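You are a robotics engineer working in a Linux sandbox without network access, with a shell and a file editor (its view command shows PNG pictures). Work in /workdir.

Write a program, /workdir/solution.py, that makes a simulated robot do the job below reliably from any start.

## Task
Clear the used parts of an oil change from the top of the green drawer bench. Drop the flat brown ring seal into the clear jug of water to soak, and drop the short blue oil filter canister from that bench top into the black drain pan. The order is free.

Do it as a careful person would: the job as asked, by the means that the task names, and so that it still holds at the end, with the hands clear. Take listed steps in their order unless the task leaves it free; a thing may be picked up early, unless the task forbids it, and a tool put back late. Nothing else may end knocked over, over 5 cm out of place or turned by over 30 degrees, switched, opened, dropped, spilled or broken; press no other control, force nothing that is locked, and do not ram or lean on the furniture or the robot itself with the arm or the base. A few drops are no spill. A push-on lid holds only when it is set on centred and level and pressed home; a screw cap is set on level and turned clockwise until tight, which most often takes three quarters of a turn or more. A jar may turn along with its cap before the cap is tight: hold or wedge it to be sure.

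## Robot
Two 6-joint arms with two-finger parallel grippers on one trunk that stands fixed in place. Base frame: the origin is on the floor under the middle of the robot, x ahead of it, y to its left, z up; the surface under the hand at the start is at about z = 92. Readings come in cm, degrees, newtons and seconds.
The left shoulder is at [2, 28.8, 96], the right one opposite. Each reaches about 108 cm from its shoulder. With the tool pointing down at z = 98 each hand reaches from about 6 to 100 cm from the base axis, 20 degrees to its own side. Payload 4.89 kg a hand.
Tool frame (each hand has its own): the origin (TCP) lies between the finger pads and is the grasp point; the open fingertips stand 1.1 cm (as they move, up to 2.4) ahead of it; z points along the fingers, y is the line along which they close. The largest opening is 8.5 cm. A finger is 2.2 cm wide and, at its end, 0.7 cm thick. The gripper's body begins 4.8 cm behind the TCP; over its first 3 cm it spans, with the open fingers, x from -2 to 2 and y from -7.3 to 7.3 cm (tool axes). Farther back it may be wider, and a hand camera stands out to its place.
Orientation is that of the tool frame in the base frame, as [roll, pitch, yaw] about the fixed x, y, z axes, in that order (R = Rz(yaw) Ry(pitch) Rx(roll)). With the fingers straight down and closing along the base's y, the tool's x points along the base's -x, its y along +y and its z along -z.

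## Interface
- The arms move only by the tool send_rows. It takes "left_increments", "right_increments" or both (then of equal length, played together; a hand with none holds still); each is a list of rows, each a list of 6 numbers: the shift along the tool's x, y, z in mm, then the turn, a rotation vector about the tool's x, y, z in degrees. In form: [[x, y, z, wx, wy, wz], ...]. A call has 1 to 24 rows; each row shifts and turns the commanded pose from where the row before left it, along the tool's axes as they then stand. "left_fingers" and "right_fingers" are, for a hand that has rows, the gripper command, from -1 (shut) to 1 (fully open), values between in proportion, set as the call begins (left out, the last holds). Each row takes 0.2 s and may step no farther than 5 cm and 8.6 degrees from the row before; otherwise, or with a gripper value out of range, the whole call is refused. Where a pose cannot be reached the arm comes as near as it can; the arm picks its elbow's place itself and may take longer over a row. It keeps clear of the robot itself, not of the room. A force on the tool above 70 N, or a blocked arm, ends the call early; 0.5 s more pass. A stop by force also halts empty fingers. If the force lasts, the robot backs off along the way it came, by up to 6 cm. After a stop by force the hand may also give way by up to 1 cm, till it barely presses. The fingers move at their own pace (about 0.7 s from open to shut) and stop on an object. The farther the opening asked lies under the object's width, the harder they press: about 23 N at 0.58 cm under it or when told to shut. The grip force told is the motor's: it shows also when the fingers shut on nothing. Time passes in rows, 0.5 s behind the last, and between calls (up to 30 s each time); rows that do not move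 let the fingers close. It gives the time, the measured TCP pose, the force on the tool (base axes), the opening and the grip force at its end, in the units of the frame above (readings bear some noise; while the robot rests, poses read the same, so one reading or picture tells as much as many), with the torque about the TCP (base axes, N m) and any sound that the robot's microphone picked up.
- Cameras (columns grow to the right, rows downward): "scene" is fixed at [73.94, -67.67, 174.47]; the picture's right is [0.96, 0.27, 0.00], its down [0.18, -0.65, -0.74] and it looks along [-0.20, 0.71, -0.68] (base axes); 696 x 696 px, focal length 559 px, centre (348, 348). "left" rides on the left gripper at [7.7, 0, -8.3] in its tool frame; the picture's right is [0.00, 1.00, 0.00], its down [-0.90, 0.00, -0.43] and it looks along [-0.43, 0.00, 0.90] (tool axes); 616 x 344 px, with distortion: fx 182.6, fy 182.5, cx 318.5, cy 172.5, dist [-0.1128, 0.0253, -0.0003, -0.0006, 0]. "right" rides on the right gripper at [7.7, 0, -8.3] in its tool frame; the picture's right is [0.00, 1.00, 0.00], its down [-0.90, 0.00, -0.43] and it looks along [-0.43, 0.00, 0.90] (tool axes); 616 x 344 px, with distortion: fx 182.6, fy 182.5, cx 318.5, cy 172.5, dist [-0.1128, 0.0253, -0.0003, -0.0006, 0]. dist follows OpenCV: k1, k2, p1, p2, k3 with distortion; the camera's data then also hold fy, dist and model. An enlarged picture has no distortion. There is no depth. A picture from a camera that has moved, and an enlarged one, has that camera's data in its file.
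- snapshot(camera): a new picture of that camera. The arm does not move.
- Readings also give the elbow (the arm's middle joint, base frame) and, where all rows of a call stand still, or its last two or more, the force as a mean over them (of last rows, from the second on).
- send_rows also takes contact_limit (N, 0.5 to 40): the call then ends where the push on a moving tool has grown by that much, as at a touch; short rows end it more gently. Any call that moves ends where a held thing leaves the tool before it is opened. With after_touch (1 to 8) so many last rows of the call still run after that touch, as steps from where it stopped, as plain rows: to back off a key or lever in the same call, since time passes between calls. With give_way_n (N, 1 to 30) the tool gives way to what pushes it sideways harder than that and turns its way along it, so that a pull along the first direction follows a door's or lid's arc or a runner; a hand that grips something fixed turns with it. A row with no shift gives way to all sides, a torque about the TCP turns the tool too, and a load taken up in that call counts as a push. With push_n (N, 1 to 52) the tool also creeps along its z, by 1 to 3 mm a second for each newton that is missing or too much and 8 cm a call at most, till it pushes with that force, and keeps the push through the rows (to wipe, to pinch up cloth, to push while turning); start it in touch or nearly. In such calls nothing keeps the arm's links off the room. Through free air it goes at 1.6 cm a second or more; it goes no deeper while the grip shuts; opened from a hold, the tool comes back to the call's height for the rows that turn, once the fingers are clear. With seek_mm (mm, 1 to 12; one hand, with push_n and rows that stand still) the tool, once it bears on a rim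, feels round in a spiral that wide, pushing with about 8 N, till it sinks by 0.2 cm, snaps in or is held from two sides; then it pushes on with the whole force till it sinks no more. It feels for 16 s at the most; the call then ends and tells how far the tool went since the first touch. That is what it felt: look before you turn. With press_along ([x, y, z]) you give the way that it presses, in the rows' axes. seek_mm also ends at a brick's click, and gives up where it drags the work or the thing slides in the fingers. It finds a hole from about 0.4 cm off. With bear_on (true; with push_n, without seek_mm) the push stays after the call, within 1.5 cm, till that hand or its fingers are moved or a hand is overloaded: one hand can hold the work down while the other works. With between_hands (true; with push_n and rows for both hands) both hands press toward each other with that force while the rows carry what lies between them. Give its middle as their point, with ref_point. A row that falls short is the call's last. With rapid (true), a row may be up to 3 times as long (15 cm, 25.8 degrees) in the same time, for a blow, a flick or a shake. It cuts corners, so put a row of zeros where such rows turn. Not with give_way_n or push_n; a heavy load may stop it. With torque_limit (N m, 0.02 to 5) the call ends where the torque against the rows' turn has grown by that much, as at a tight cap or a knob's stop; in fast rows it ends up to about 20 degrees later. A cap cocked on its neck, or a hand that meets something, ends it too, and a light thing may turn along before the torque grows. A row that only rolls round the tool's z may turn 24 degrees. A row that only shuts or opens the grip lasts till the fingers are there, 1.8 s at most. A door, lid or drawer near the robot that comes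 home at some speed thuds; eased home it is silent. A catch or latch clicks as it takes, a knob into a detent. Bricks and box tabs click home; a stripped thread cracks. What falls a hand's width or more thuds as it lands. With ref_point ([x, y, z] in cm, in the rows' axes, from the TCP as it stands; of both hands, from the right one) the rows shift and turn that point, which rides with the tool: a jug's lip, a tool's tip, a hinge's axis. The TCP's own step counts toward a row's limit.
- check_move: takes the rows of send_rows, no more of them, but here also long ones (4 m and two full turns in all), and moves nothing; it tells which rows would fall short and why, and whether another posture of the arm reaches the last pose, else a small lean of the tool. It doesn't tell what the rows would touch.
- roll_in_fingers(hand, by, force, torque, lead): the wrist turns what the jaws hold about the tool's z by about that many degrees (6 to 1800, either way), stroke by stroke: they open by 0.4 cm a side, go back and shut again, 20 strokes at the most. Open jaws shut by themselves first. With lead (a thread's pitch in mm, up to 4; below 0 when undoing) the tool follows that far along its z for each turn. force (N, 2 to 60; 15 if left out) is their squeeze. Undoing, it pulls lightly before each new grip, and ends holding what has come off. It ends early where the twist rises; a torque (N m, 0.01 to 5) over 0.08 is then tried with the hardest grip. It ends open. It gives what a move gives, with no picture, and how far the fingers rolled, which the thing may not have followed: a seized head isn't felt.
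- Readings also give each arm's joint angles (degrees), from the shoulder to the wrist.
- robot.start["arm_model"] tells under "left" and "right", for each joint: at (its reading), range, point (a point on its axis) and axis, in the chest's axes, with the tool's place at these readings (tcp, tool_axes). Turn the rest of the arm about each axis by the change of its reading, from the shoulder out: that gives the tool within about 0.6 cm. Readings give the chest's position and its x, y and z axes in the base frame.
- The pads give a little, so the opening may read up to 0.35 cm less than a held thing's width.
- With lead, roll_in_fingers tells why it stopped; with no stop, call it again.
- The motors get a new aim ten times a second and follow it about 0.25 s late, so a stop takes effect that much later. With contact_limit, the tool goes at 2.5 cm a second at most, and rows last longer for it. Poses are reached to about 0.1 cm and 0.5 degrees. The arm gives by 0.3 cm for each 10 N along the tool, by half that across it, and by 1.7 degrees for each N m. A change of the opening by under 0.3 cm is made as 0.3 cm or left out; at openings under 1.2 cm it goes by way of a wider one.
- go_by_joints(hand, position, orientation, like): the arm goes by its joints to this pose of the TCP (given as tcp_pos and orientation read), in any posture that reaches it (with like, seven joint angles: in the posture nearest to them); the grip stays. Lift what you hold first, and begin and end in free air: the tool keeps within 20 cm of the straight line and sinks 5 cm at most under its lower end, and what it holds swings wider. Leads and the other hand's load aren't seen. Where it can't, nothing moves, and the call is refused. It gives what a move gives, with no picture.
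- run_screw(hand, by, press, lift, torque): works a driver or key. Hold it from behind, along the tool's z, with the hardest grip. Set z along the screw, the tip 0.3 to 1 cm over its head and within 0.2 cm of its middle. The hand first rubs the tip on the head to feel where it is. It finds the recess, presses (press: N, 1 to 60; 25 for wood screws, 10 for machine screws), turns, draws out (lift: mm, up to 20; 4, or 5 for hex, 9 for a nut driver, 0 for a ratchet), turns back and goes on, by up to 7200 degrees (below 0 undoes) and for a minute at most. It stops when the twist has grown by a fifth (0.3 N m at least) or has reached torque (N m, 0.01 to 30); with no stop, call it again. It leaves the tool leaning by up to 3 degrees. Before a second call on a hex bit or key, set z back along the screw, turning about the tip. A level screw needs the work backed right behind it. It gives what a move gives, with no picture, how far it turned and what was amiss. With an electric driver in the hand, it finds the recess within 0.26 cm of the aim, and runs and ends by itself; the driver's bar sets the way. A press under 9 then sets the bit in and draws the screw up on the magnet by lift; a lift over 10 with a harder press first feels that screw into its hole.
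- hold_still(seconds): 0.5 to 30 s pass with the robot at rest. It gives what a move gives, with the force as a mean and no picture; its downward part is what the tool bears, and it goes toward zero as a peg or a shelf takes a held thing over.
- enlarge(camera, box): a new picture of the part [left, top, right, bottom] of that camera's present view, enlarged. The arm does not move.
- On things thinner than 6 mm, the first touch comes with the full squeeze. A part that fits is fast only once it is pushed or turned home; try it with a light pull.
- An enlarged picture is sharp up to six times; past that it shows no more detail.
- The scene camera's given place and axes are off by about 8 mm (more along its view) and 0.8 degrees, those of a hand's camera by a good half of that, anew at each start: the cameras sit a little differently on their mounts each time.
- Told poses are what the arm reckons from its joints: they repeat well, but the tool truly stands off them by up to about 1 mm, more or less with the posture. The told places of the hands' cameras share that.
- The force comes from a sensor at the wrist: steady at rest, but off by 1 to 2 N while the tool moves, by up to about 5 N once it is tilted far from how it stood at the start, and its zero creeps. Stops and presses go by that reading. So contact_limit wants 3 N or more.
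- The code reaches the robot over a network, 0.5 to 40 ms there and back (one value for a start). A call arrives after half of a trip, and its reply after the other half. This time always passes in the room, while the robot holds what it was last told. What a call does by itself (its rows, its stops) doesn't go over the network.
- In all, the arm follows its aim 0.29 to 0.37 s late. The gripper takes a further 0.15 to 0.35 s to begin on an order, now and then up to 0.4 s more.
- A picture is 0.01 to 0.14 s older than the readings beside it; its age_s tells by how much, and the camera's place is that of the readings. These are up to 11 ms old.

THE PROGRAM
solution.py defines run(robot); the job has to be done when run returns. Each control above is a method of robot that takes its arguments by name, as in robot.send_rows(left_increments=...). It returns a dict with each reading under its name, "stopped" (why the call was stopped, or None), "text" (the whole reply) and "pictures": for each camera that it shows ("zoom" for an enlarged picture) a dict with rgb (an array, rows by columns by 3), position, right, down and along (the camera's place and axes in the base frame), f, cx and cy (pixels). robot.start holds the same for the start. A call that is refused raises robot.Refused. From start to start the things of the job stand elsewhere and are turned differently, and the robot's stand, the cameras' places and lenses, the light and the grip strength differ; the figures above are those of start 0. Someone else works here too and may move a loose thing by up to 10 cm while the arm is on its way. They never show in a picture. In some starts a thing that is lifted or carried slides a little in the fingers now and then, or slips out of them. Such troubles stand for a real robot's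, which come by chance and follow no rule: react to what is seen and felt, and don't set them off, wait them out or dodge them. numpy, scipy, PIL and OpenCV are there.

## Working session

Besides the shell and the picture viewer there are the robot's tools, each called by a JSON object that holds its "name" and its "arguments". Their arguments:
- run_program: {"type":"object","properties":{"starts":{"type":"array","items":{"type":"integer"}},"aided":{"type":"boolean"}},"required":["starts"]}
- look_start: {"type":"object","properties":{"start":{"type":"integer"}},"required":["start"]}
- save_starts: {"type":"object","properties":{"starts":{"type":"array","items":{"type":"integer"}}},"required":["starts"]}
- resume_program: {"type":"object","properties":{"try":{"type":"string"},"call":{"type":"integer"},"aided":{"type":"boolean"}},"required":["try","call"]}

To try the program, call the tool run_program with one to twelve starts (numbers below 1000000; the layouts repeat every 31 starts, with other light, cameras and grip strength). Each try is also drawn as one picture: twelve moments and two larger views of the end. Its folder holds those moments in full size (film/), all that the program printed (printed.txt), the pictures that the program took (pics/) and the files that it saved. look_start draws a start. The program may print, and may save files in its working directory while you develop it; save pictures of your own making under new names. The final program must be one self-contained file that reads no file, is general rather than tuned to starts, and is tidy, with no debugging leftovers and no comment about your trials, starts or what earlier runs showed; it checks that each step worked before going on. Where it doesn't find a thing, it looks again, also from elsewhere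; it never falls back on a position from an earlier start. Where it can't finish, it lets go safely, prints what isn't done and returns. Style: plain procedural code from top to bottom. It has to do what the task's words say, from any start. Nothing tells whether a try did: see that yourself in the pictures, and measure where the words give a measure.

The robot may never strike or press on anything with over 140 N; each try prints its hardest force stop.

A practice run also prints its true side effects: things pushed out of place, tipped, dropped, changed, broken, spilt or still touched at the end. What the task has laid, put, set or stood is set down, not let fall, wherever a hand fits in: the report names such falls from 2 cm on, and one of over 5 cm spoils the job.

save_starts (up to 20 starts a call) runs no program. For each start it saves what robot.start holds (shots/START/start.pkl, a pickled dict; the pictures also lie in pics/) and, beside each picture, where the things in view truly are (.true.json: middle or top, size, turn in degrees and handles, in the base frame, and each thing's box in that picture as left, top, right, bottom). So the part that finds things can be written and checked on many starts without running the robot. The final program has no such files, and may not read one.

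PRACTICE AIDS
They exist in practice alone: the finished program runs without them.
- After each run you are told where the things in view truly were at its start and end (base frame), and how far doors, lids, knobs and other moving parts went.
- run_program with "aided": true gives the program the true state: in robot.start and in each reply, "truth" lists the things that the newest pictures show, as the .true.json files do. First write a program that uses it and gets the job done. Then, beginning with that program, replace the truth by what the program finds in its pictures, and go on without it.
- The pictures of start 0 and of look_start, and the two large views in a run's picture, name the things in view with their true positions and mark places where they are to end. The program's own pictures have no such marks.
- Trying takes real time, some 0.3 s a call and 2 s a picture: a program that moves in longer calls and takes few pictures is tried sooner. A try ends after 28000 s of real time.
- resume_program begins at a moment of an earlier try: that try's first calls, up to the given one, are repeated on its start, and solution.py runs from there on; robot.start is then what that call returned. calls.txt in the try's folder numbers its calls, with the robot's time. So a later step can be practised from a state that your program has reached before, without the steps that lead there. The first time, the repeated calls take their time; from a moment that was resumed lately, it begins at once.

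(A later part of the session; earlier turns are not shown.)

View /workdir/dev/sheet0.png

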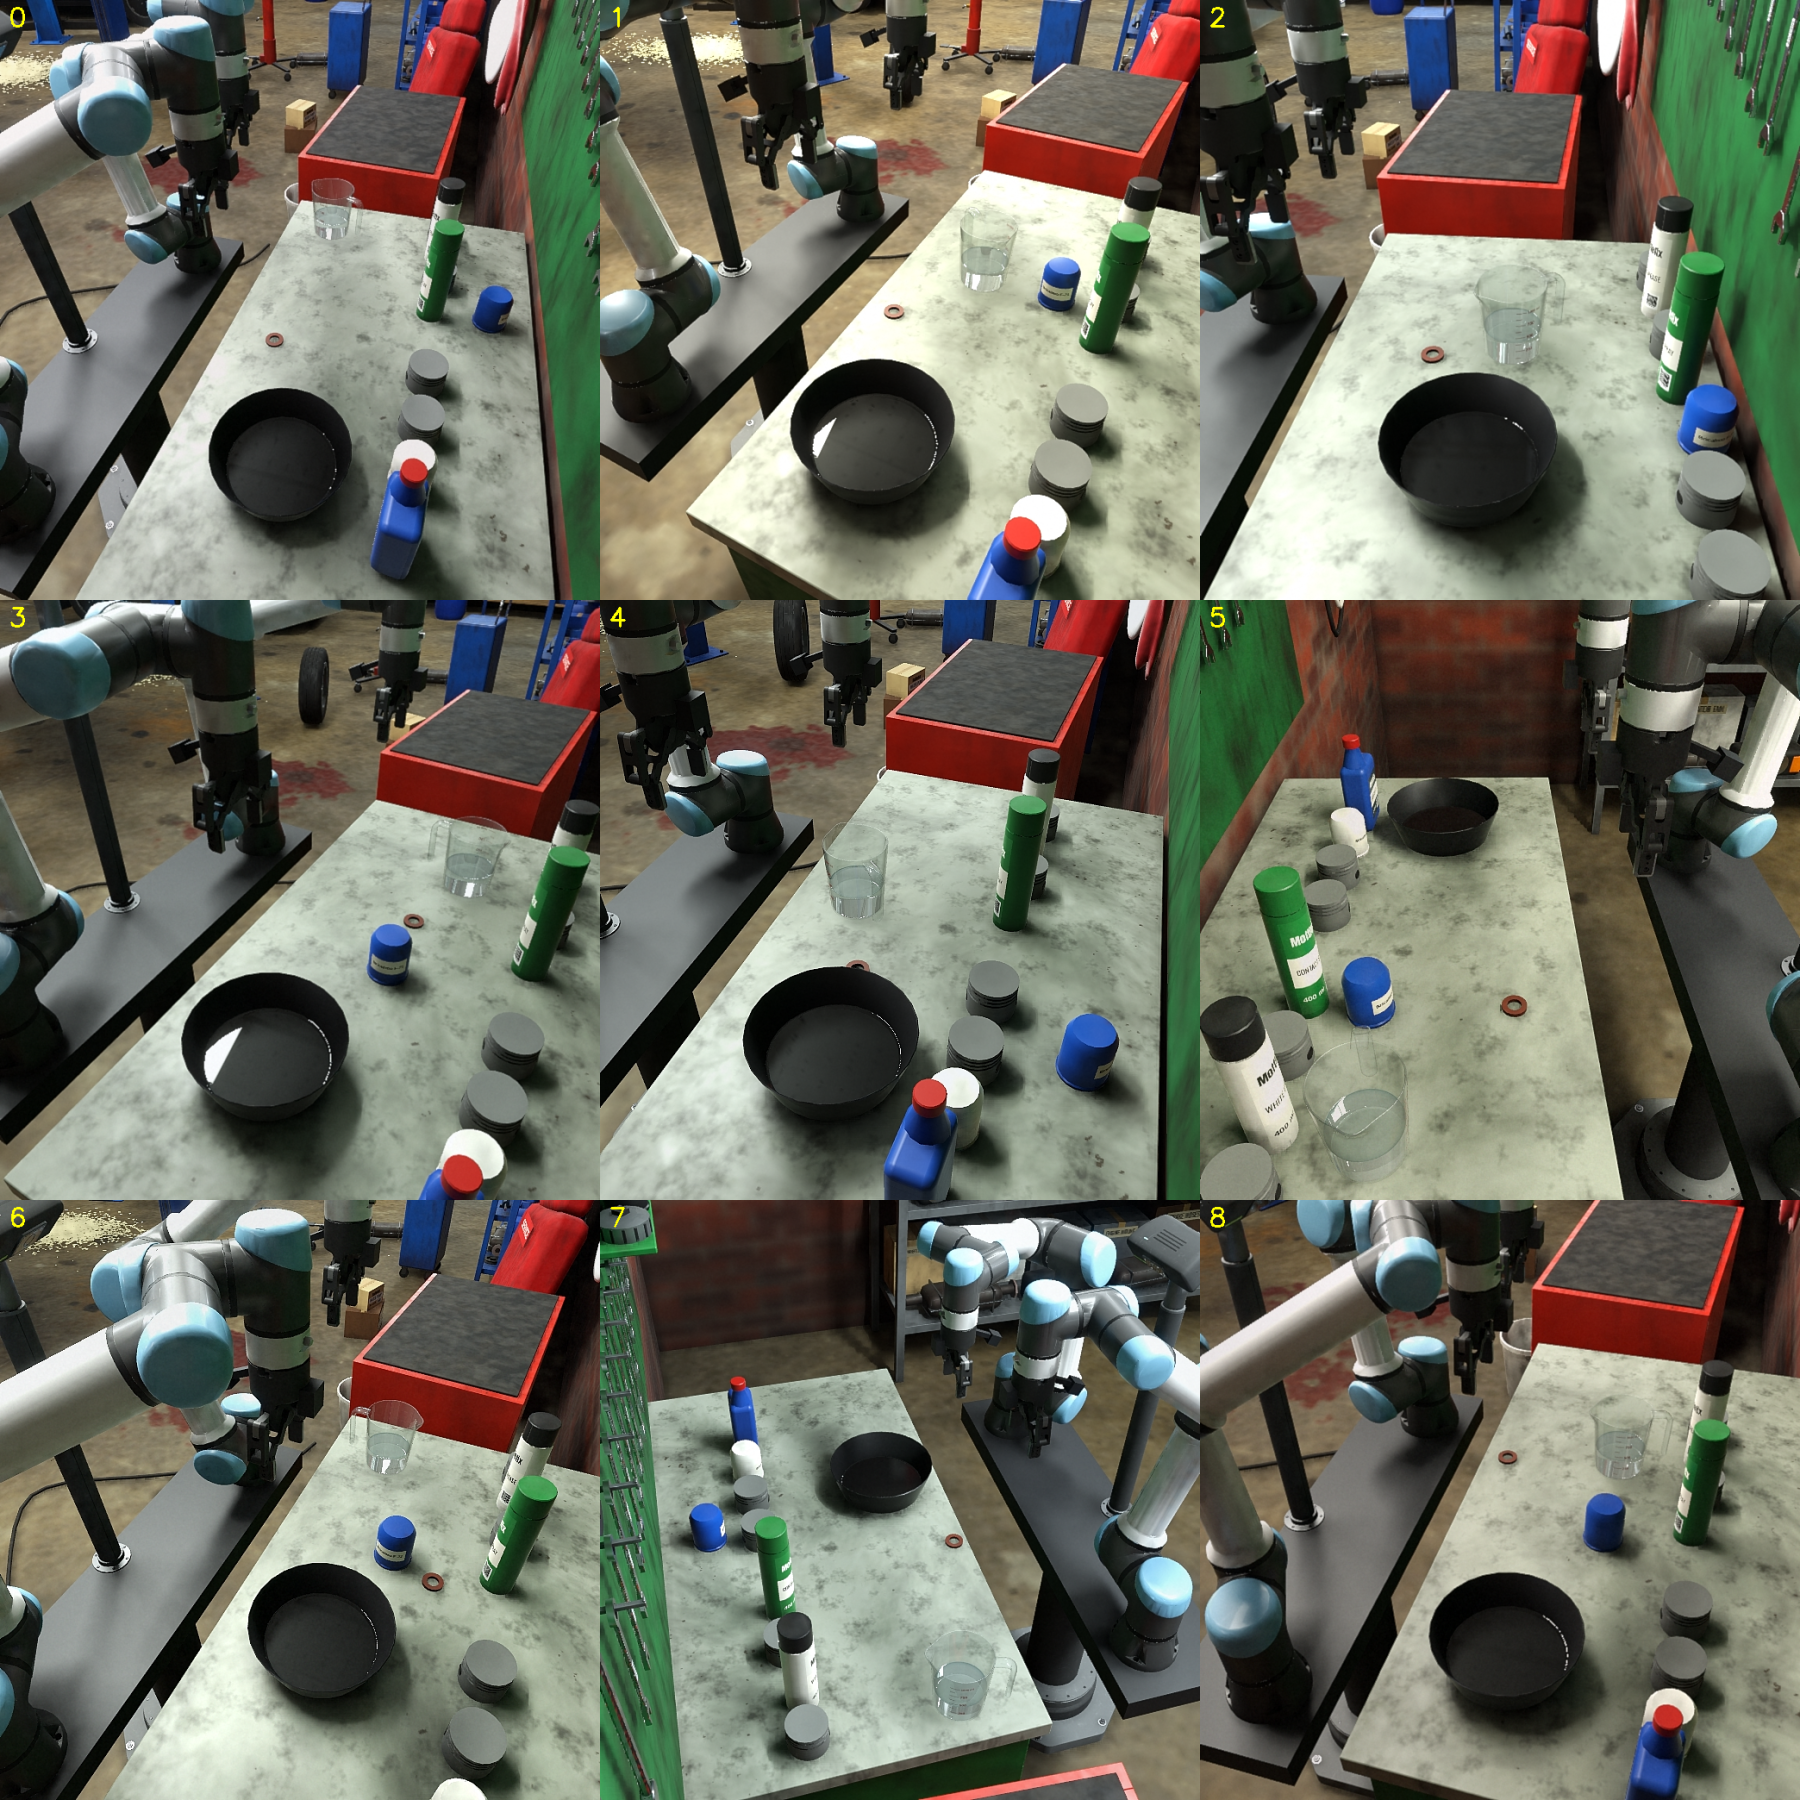

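View /workdir/dev/sheet1.png

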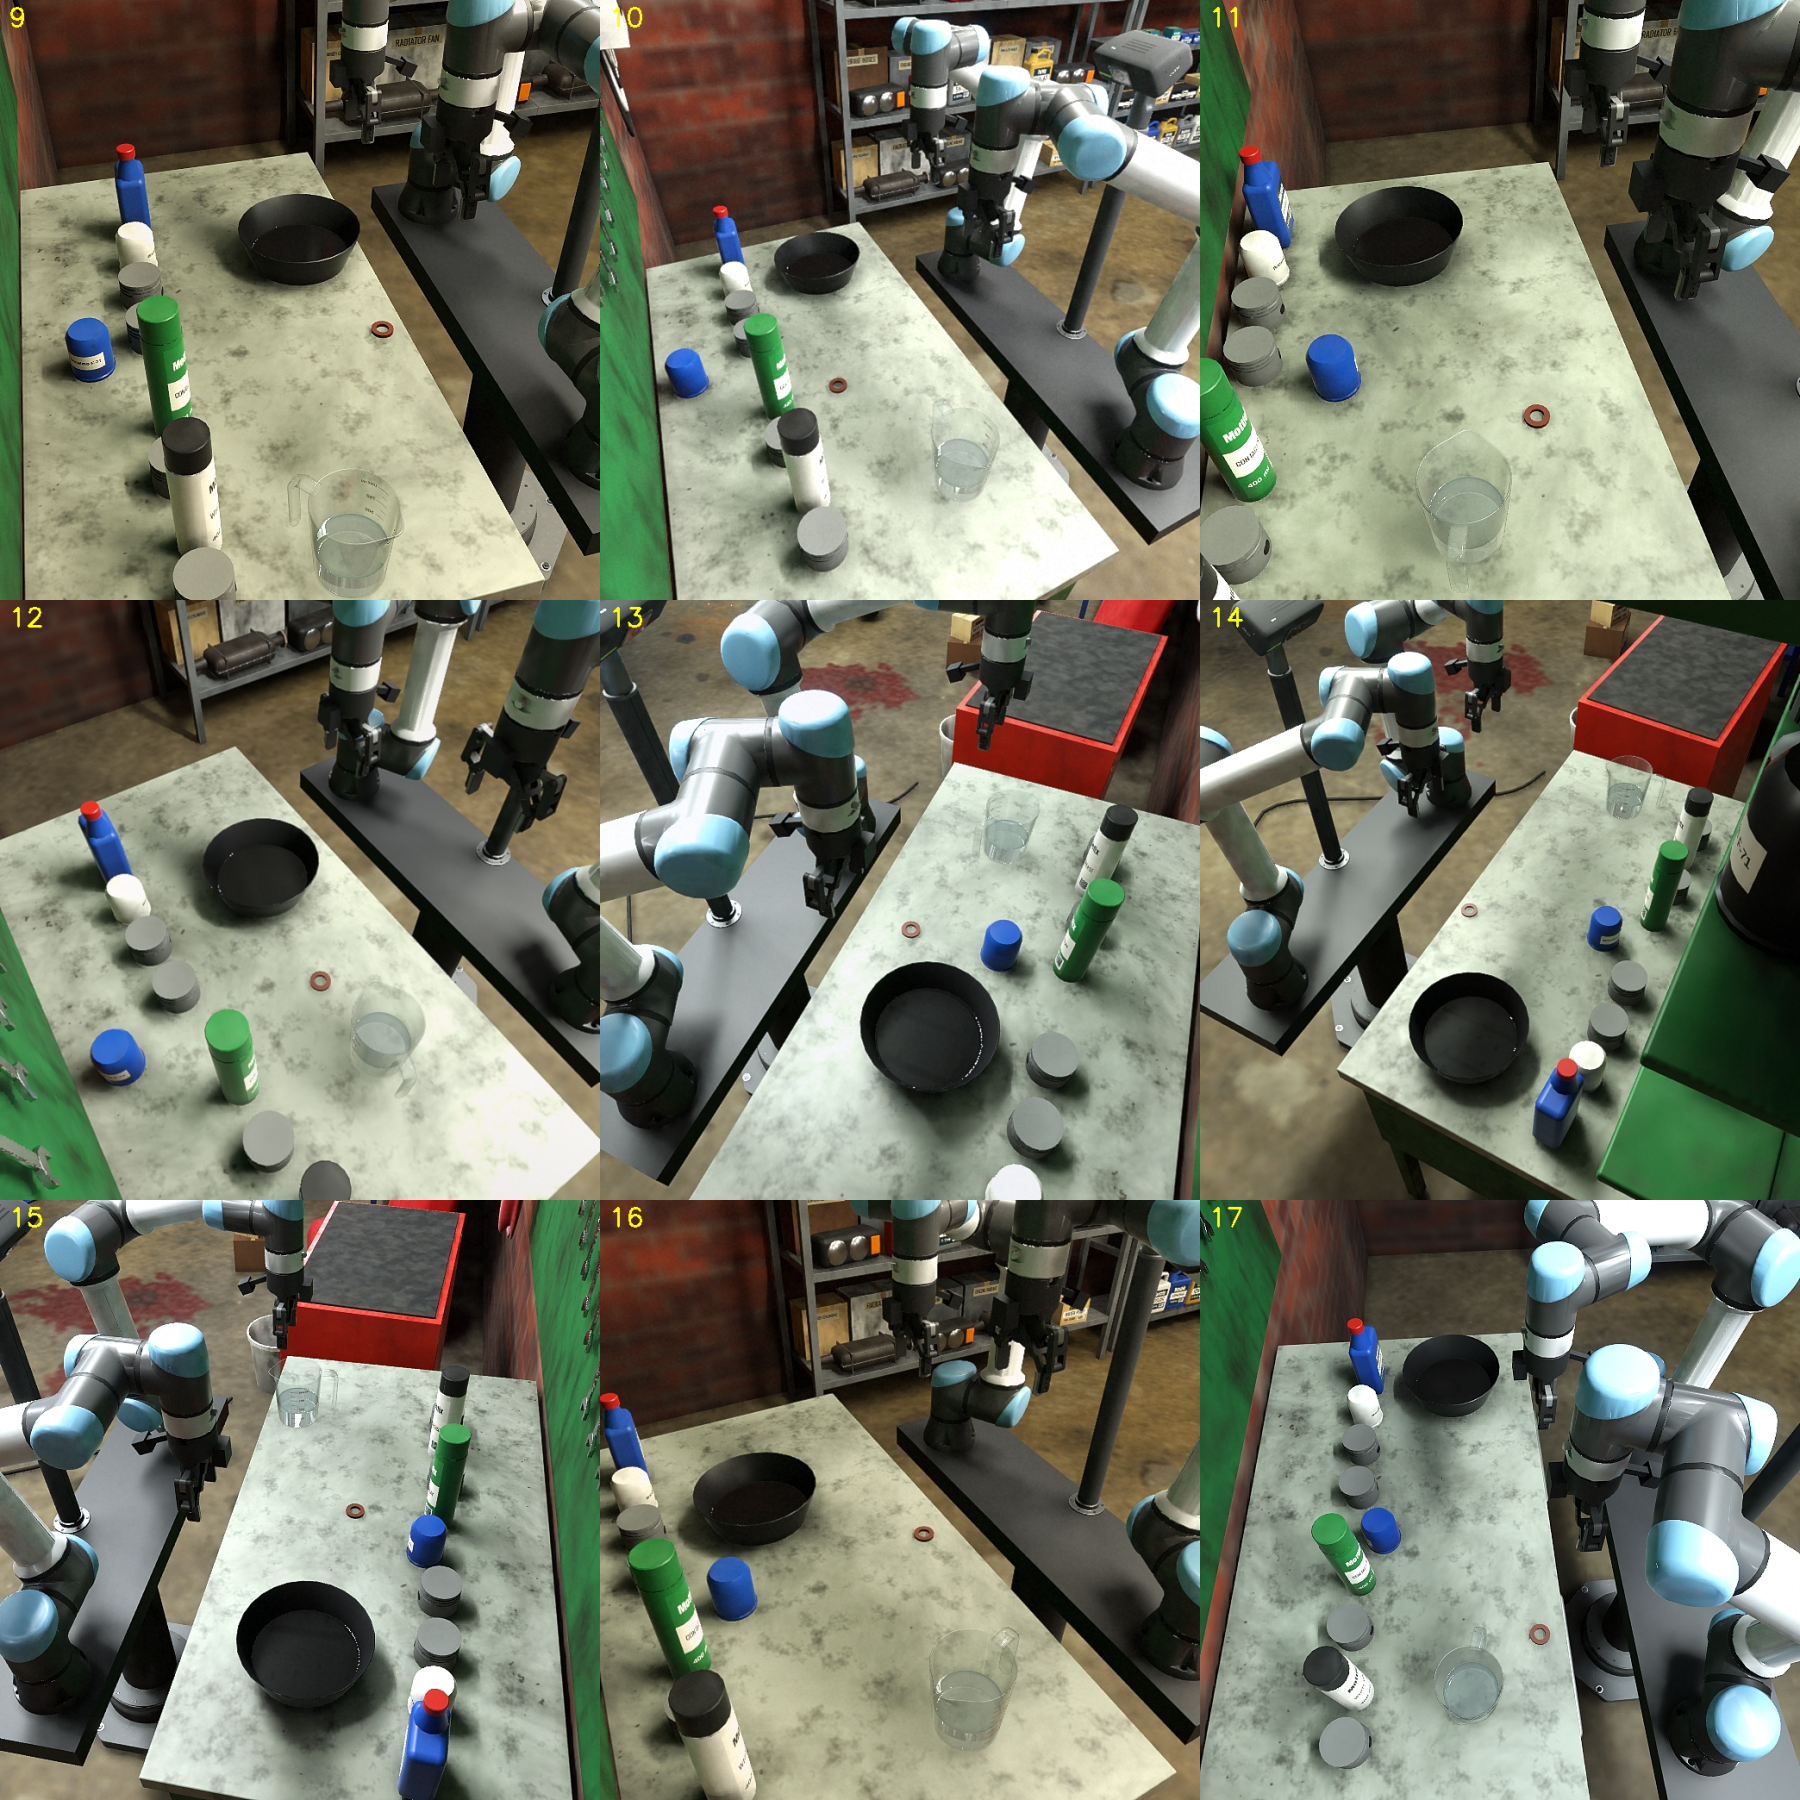

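View /workdir/dev/sheet2.png

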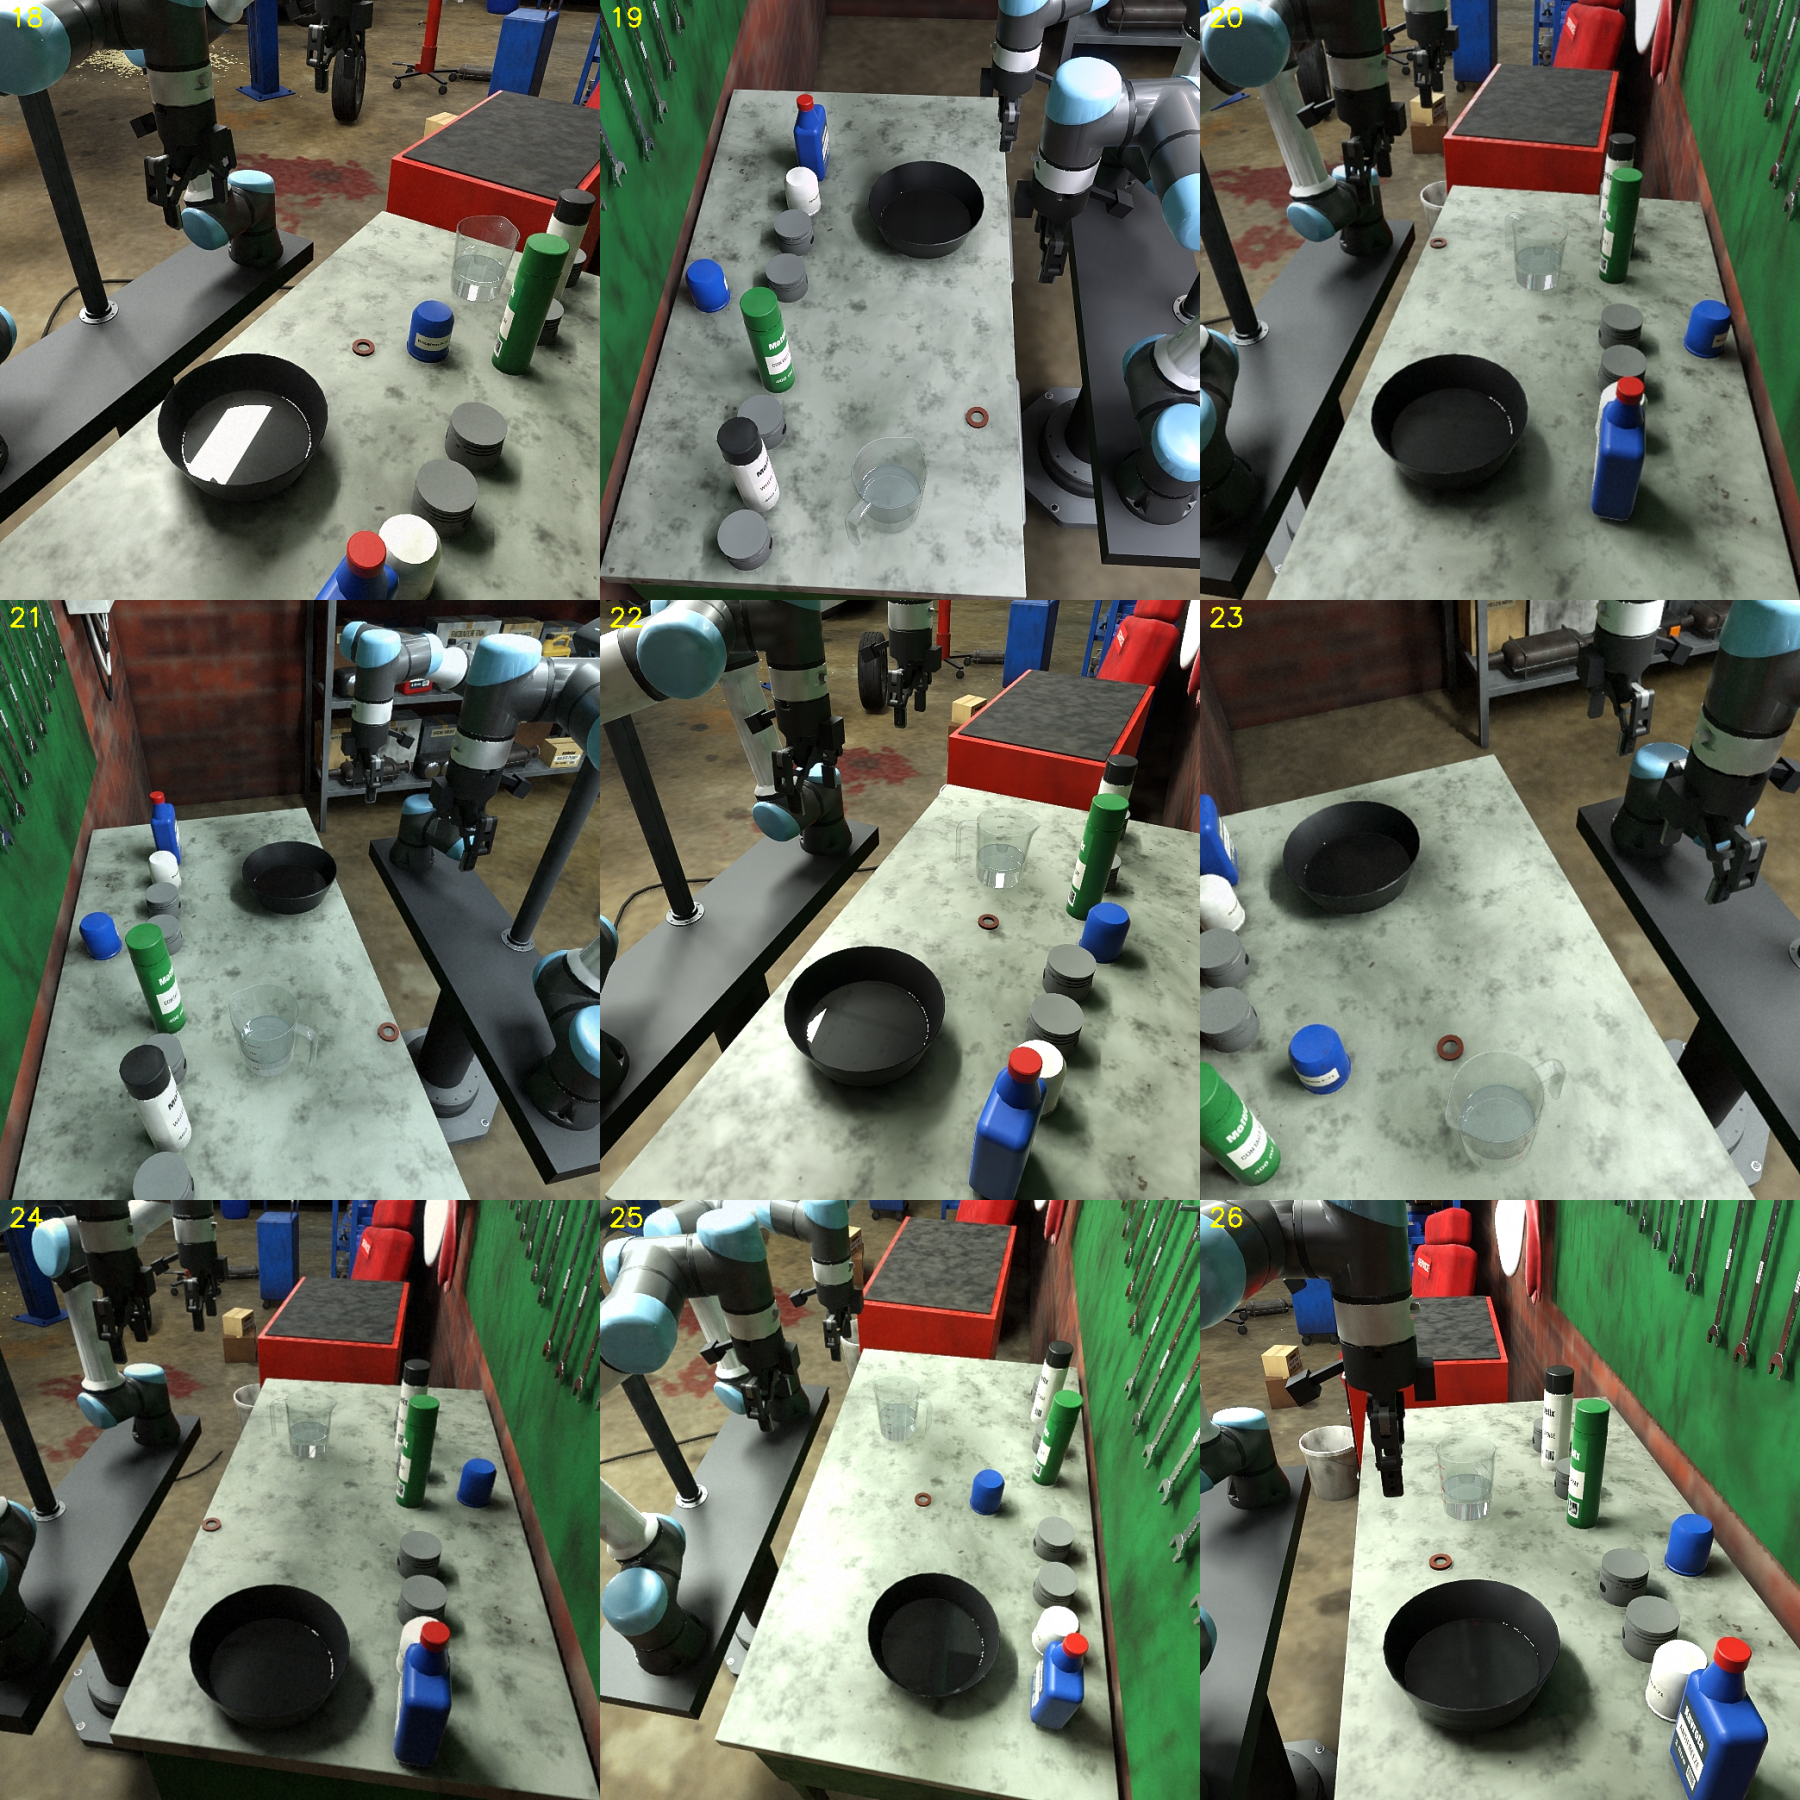

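View /workdir/dev/sheet3.png

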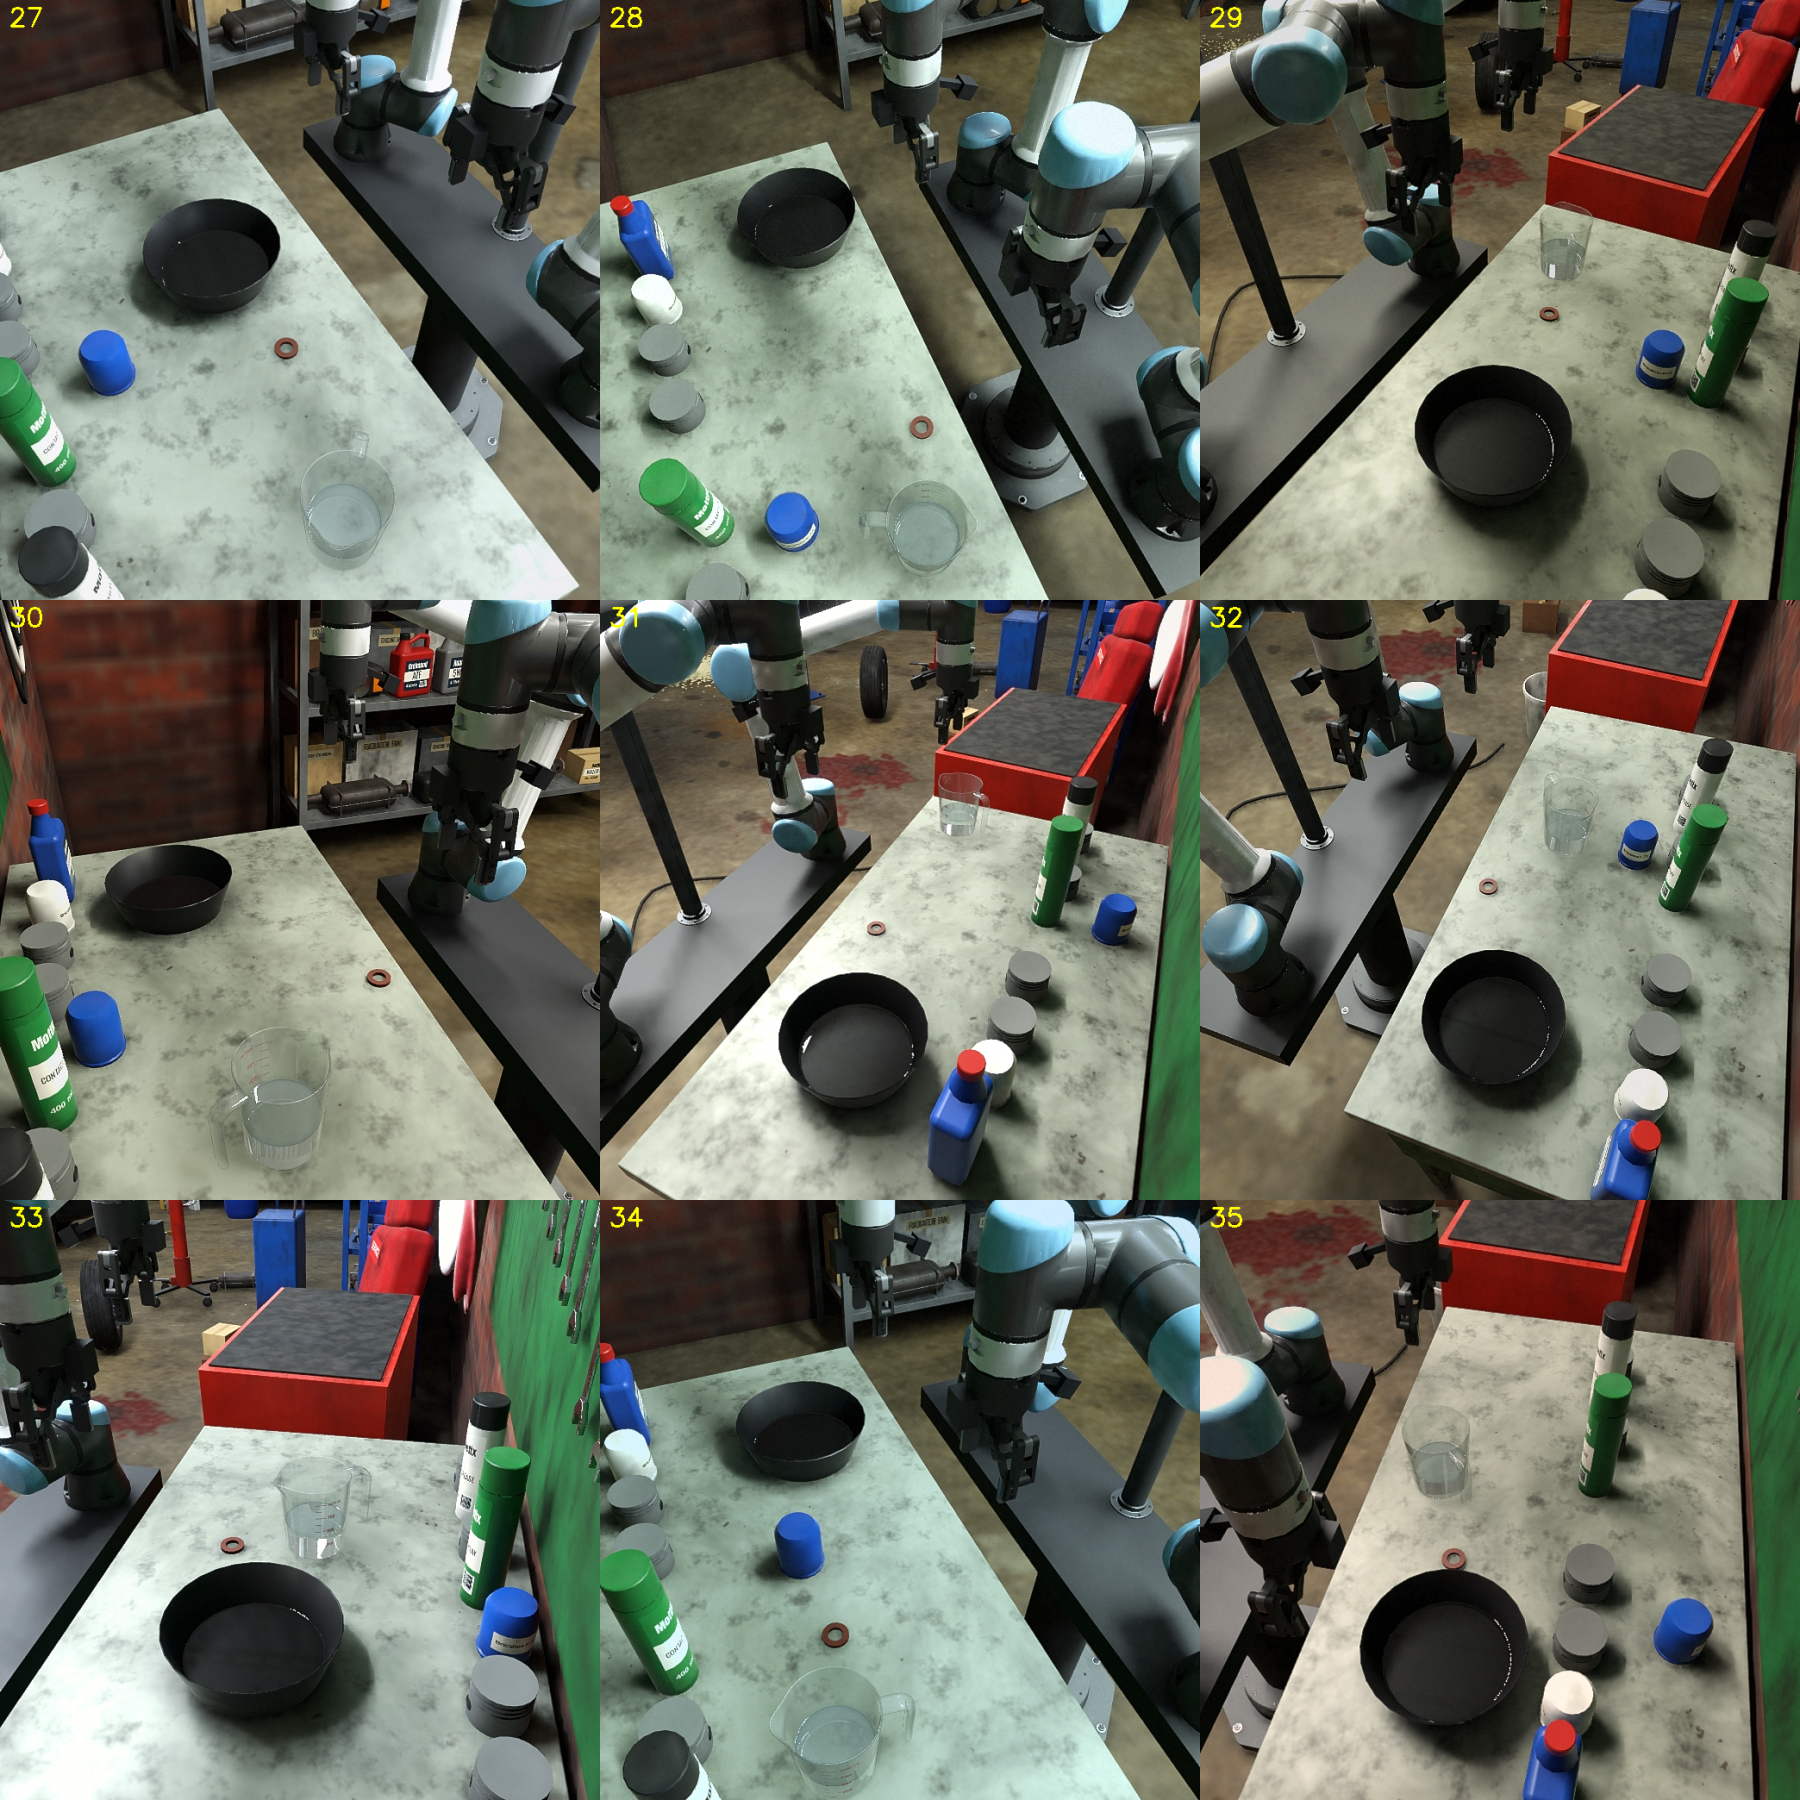

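```bash
cd /workdir; cat > dev/mot.py <<'E'
import numpy as np, cv2, pickle, time
from scipy.spatial.transform import Rotation as Rot
def pose(r,h):
    return np.array(r[h+'_tcp_pos'],float), Rot.from_euler('xyz',r[h+'_orientation'],degrees=True).as_matrix()
def tool(yaw=0,tilt=0,flip=False):
    R=Rot.from_euler('z',yaw,degrees=True).as_matrix()@Rot.from_euler('y',-tilt,degrees=True).as_matrix()@np.diag([-1.,1,-1])
    return R@np.diag([-1.,-1,1]) if flip else R
def rows_to(p0,R0,p1,R1,step=4.5,turn=8):
    rv=Rot.from_matrix(R0.T@R1).as_rotvec()
    n=max(1,int(np.ceil(max(np.linalg.norm(p1-p0)/step,np.degrees(np.linalg.norm(rv))/turn))))
    out=[];R=R0
    for i in range(n):
        out.append([*(R.T@(p1-p0)*10/n),*np.degrees(rv/n)]);R=R@Rot.from_rotvec(rv/n).as_matrix()
    return [[float(v) for v in r] for r in out]
def go(robot,st,h,p,R,f=None,step=4.5,**k):
    p0,R0=pose(st,h); rows=rows_to(p0,R0,np.array(p,float),R,step)
    if f is not None: k[h+'_fingers']=f
    for i in range(0,len(rows),24):
        st=robot.send_rows(**{h+'_increments':rows[i:i+24]},**k)
        if st['stopped']: print('STOP',st['stopped']);break
    return st
def box(pic,P,half):
    d=np.array(P)-pic['position'];z=d@pic['along'];x,y=d@pic['right']/z,d@pic['down']/z
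    if 'dist' in pic:
        r2=x*x+y*y;k=1+pic['dist'][0]*r2+pic['dist'][1]*r2*r2;x*=k;y*=k
    u,v=pic['cx']+pic['f']*x,pic['cy']+pic['f']*y;s=pic['f']*half/z
    H,W=pic['rgb'].shape[:2]
    return [int(max(0,u-s)),int(max(0,v-s)),int(min(W,u+s)),int(min(H,v+s))]
E
cat dev/mot.py > solution.py; cat >> solution.py <<'E'
def run(robot):
    st=robot.start
    print(st.keys()); print(st['truth'])
    T={t['name']:t for t in (st['truth']['things'] if isinstance(st['truth'],dict) else st['truth'])}
    sc=st['pictures']['scene']
    def zoom(cam,pic,P,half):
        b=box(pic,P,half); r=robot.enlarge(camera=cam,box=b)
        z=r['pictures']['zoom']; print(cam,b,{k:(v.shape if k=='rgb' else v) for k,v in z.items()},r['time'])
        return r
    r=zoom('scene',sc,T['top-up jug']['centre'],13); print(r['text'])
    zoom('scene',sc,T['spin-on oil filter']['centre'],10)
    zoom('scene',sc,T['shaft seal']['centre'],8)
    st=go(robot,st,'right',[45,-45,130],tool())
    print(st['text'],st.keys(),st['pictures'].keys())
    st=go(robot,st,'left',[55,0,112],tool())
    zoom('scene',sc,[55,0,122],17)
    st=go(robot,st,'left',[55,0,112],tool(90))
    zoom('scene',sc,[55,0,122],17)
    st=go(robot,st,'left',[55,0,112],tool(90),0.0)
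    st=robot.send_rows(left_increments=[[0]*6]*4); print(st['text'])
    zoom('scene',sc,[55,0,122],17)
    s=T['shaft seal']['centre']
    st=go(robot,st,'left',[s[0],s[1],102],tool(),1.0)
    pic=robot.snapshot(camera='left')['pictures']['left']
    zoom('left',pic,s,10)
    r=robot.enlarge(camera='left',box=[0,0,616,344]); print({k:(v.shape if k=='rgb' else v) for k,v in r['pictures']['zoom'].items()})
    # touch the bench at several openings
    for f in (1,0.6,0.3,0.0,-0.5,-1):
        st=go(robot,st,'left',[55,10,96],tool(),f)
        st=robot.send_rows(left_increments=[[0]*6]*4)
        st=robot.send_rows(left_increments=[[0,0,2,0,0,0]]*20,contact_limit=4)
        print(f,st['left_grip_width'],st['left_tcp_pos'],st['left_contact_force'],st['stopped'],st['time'])
        st=go(robot,st,'left',[55,10,96],tool())
    st=go(robot,st,'left',[55,10,120],tool(),1)
    j=T['top-up jug']['centre']
    st=go(robot,st,'left',[j[0],j[1],120],tool(),1)
    pic=robot.snapshot(camera='left')['pictures']['left']
    zoom('left',pic,j,14)
    st=go(robot,st,'left',[j[0]+6,j[1],125],tool(),1)
    pic=robot.snapshot(camera='left')['pictures']['left']
    zoom('left',pic,j,14)
    st=go(robot,st,'left',[68,20,130],tool(0,15),1)
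    pic=robot.snapshot(camera='left')['pictures']['left']
    r=robot.enlarge(camera='left',box=[160,20,460,320])
    print(robot.check_move(left_increments=[[-300,0,0,0,0,0]]))
E
```

```text
(no output)
```

{"name": "run_program", "arguments": {"starts": [0], "aided": true}}

```text
start 0: the program crashed; ended at 0 s after 1 calls; force stops 0; side effects: none; picture: runs/003_start0/film.png
truly, at the start (base frame, cm): shaft seal middle [45.5, 4.2, 92.3], turned -45.0 degrees; top-up jug middle [48.8, 51.1, 99.2], turned -23.0 degrees; spin-on oil filter middle [93.2, 24.4, 96.7], turned 78.0 degrees; drain pan middle [57.0, -25.5, 95.8], turned 171.0 degrees
truly, at the end (base frame, cm): shaft seal middle [45.5, 4.2, 92.3], turned -45.0 degrees; top-up jug middle [48.8, 51.1, 99.2], turned -23.0 degrees; spin-on oil filter middle [93.2, 24.4, 96.7], turned 78.0 degrees; drain pan middle [57.0, -25.5, 95.8], turned 171.0 degrees
dict_keys(['stopped', 'text', 'time', 'left_tcp_pos', 'left_orientation', 'left_contact_force', 'left_ft_torque', 'left_grip_width', 'left_grip_force', 'left_joint angles', 'left_elbow', 'right_tcp_pos', 'right_orientation', 'right_contact_force', 'right_ft_torque', 'right_grip_width', 'right_grip_force', 'right_joint angles', 'right_elbow', 'chest position', 'chest axes', 'truth', 'pictures', 'arm_model'])
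[{'name': 'shaft seal', 'centre': [45.5, 4.2, 92.3], 'size': [4.2, 4.0, 0.7], 'yaw': -45.0, 'tilt': 0, 'foot_top_z': [92.0, 92.7]}, {'name': 'top-up jug', 'centre': [48.8, 51.1, 99.2], 'size': [17.3, 12.0, 14.5], 'yaw': -23.0, 'tilt': 0, 'foot_top_z': [92.0, 106.5], 'handles': [[56.2, 48.0, 100.0]]}, {'name': 'spin-on oil filter', 'centre': [93.2, 24.4, 96.7], 'size': [7.6, 7.6, 9.4], 'yaw': 78.0, 'tilt': 0, 'foot_top_z': [92.0, 101.4]}, {'name': 'drain pan', 'centre': [57.0, -25.5, 95.8], 'size': [25.0, 23.8, 7.6], 'yaw': 171.0, 'tilt': 0, 'foot_top_z': [92.0, 99.6]}]
Traceback (most recent call last):
  File "solution.py", line 38, in run
    r=zoom('scene',sc,T['top-up jug']['centre'],13); print(r['text'])
  File "solution.py", line 36, in zoom
    z=r['pictures']['zoom']; print(cam,b,{k:(v.shape if k=='rgb' else v) for k,v in z.items()},r['time'])
                                                                                               ~^^^^^^^^
KeyError: 'time'
```

```bash
cd /workdir; sed -i "s/for k,v in z.items()},r\['time'\])/for k,v in z.items()},r.keys())/" solution.py
```

```text
(no output)
```

{"name": "run_program", "arguments": {"starts": [0], "aided": true}}

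```text
start 0: the program ran to its end; ended at 62 s after 50 calls; force stops 0; side effects: none; picture: runs/004_start0/film.png
truly, at the start (base frame, cm): shaft seal middle [45.5, 4.2, 92.3], turned -45.0 degrees; top-up jug middle [48.8, 51.1, 99.2], turned -23.0 degrees; spin-on oil filter middle [93.2, 24.4, 96.7], turned 78.0 degrees; drain pan middle [57.0, -25.5, 95.8], turned 171.0 degrees
truly, at the end (base frame, cm): shaft seal middle [45.5, 4.2, 92.3], turned -45.0 degrees; top-up jug middle [48.8, 51.1, 99.2], turned -23.0 degrees; spin-on oil filter middle [93.2, 24.4, 96.7], turned 78.0 degrees; drain pan middle [57.0, -25.5, 95.8], turned 171.0 degrees; contact spray can middle [79.2, 23.6, 104.7], turned -104.0 degrees; twenty-four millimetre spanner middle [100.0, 18.0, 150.2], turned -90.0 degrees; twenty-four millimetre spanner middle [100.0, 6.0, 144.2], turned -90.0 degrees; twenty-two millimetre spanner middle [100.0, 27.3, 151.0], turned -90.0 degrees; white grease can middle [78.9, 46.8, 103.7], turned -83.0 degrees; engine piston middle [80.1, 34.6, 95.2], turned -99.0 degrees; engine piston middle [80.2, 1.6, 95.2], turned -79.0 degrees; nineteen millimetre spanner middle [100.0, 36.6, 152.3], turned -90.0 degrees; twenty-four millimetre spanner middle [99.9, -3.8, 144.2], turned -90.0 degrees
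truly, parts that move: green bench upper right drawer slides from 0 (shut) to 400 (open) mm: 0 at the start, 0 to 0 on the way, 0 at the end; green bench upper left drawer slides from 0 (shut) to 400 (open) mm: 0 at the start, 0 to 0 on the way, 0 at the end; green bench lower left drawer slides from 0 (shut) to 400 (open) mm: 0 at the start, 0 to 0 on the way, 0 at the end
 -0.9062]), 'f': 352.1, 'cx': 309.7, 'cy': 333.6, 'age_s': 0.025, 'rgb': (346, 616, 3)} dict_keys(['stopped', 'text', '1.93 times; it has an f, cx and cy of its own', 'truth', 'pictures'])
{'stopped': None, 'text': 'left hand would fall short: row 1 (row 1: joint 3 at its end (1 is at the shoulder); short by 19.7 cm and 0.0 degrees; no clear posture reaches the last pose from here)', 'left hand would fall short': 'row 1 (row 1: joint 3 at its end (1 is at the shoulder); short by 19.7 cm and 0.0 degrees; no clear posture reaches the last pose from here)', 'truth': [{'name': 'shaft seal', 'centre': [45.5, 4.2, 92.3], 'size': [4.2, 4.0, 0.7], 'yaw': -45.0, 'tilt': 0, 'foot_top_z': [92.0, 92.7]}, {'name': 'top-up jug', 'centre': [48.8, 51.1, 99.2], 'size': [17.3, 12.0, 14.5], 'yaw': -23.0, 'tilt': 0, 'foot_top_z': [92.0, 106.5], 'handles': [[56.2, 48.0, 100.0]]}, {'name': 'spin-on oil filter', 'centre': [93.2, 24.4, 96.7], 'size': [7.6, 7.6, 9.4], 'yaw': 78.0, 'tilt': 0, 'foot_top_z': [92.0, 101.4]}, {'name': 'drain pan', 'centre': [57.0, -25.5, 95.8], 'size': [25.0, 23.8, 7.6], 'yaw': 171.0, 'tilt': 0, 'foot_top_z': [92.0, 99.6]}, {'name': 'contact spray can', 'centre': [79.2, 23.6, 104.7], 'size': [6.4, 6.1, 25.5], 'yaw': -104.0, 'tilt': 0, 'foot_top_z': [92.0, 117.5]}, {'name': 'twenty-four millimetre spanner', 'centre': [100.0, 18.0, 150.2], 'size': [3.8, 32.9, 0.7], 'yaw': -90.0, 'tilt': 90, 'foot_top_z':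 [133.7, 166.6]}, {'name': 'twenty-four millimetre spanner', 'centre': [100.0, 6.0, 144.2], 'size': [3.8, 32.9, 0.7], 'yaw': -90.0, 'tilt': 90, 'foot_top_z': [127.7, 160.6]}, {'name': 'twenty-two millimetre spanner', 'centre': [100.0, 27.3, 151.0], 'size': [3.6, 31.2, 0.7], 'yaw': -90.0, 'tilt': 90, 'foot_top_z': [135.4, 166.6]}, {'name': 'white grease can', 'centre': [78.9, 46.8, 103.7], 'size': [6.4, 6.1, 23.5], 'yaw': -83.0, 'tilt': 0, 'foot_top_z': [92.0, 115.5]}, {'name': 'engine piston', 'centre': [80.1, 34.6, 95.2], 'size': [8.0, 8.0, 6.4], 'yaw': -99.0, 'tilt': 0, 'foot_top_z': [92.0, 98.4]}, {'name': 'engine piston', 'centre': [80.2, 1.6, 95.2], 'size': [8.0, 8.0, 6.4], 'yaw': -79.0, 'tilt': 0, 'foot_top_z': [92.0, 98.4]}, {'name': 'nineteen millimetre spanner', 'centre': [100.0, 36.6, 152.3], 'size': [3.3, 28.6, 0.7], 'yaw': -90.0, 'tilt': 90, 'foot_top_z': [138.0, 166.6]}, {'name': 'twenty-four millimetre spanner', 'centre': [99.9, -3.8, 144.2], 'size': [3.8, 32.9, 0.7], 'yaw': -90.0, 'tilt': 90, 'foot_top_z': [127.7, 160.6]}], 'pictures': {}}
```

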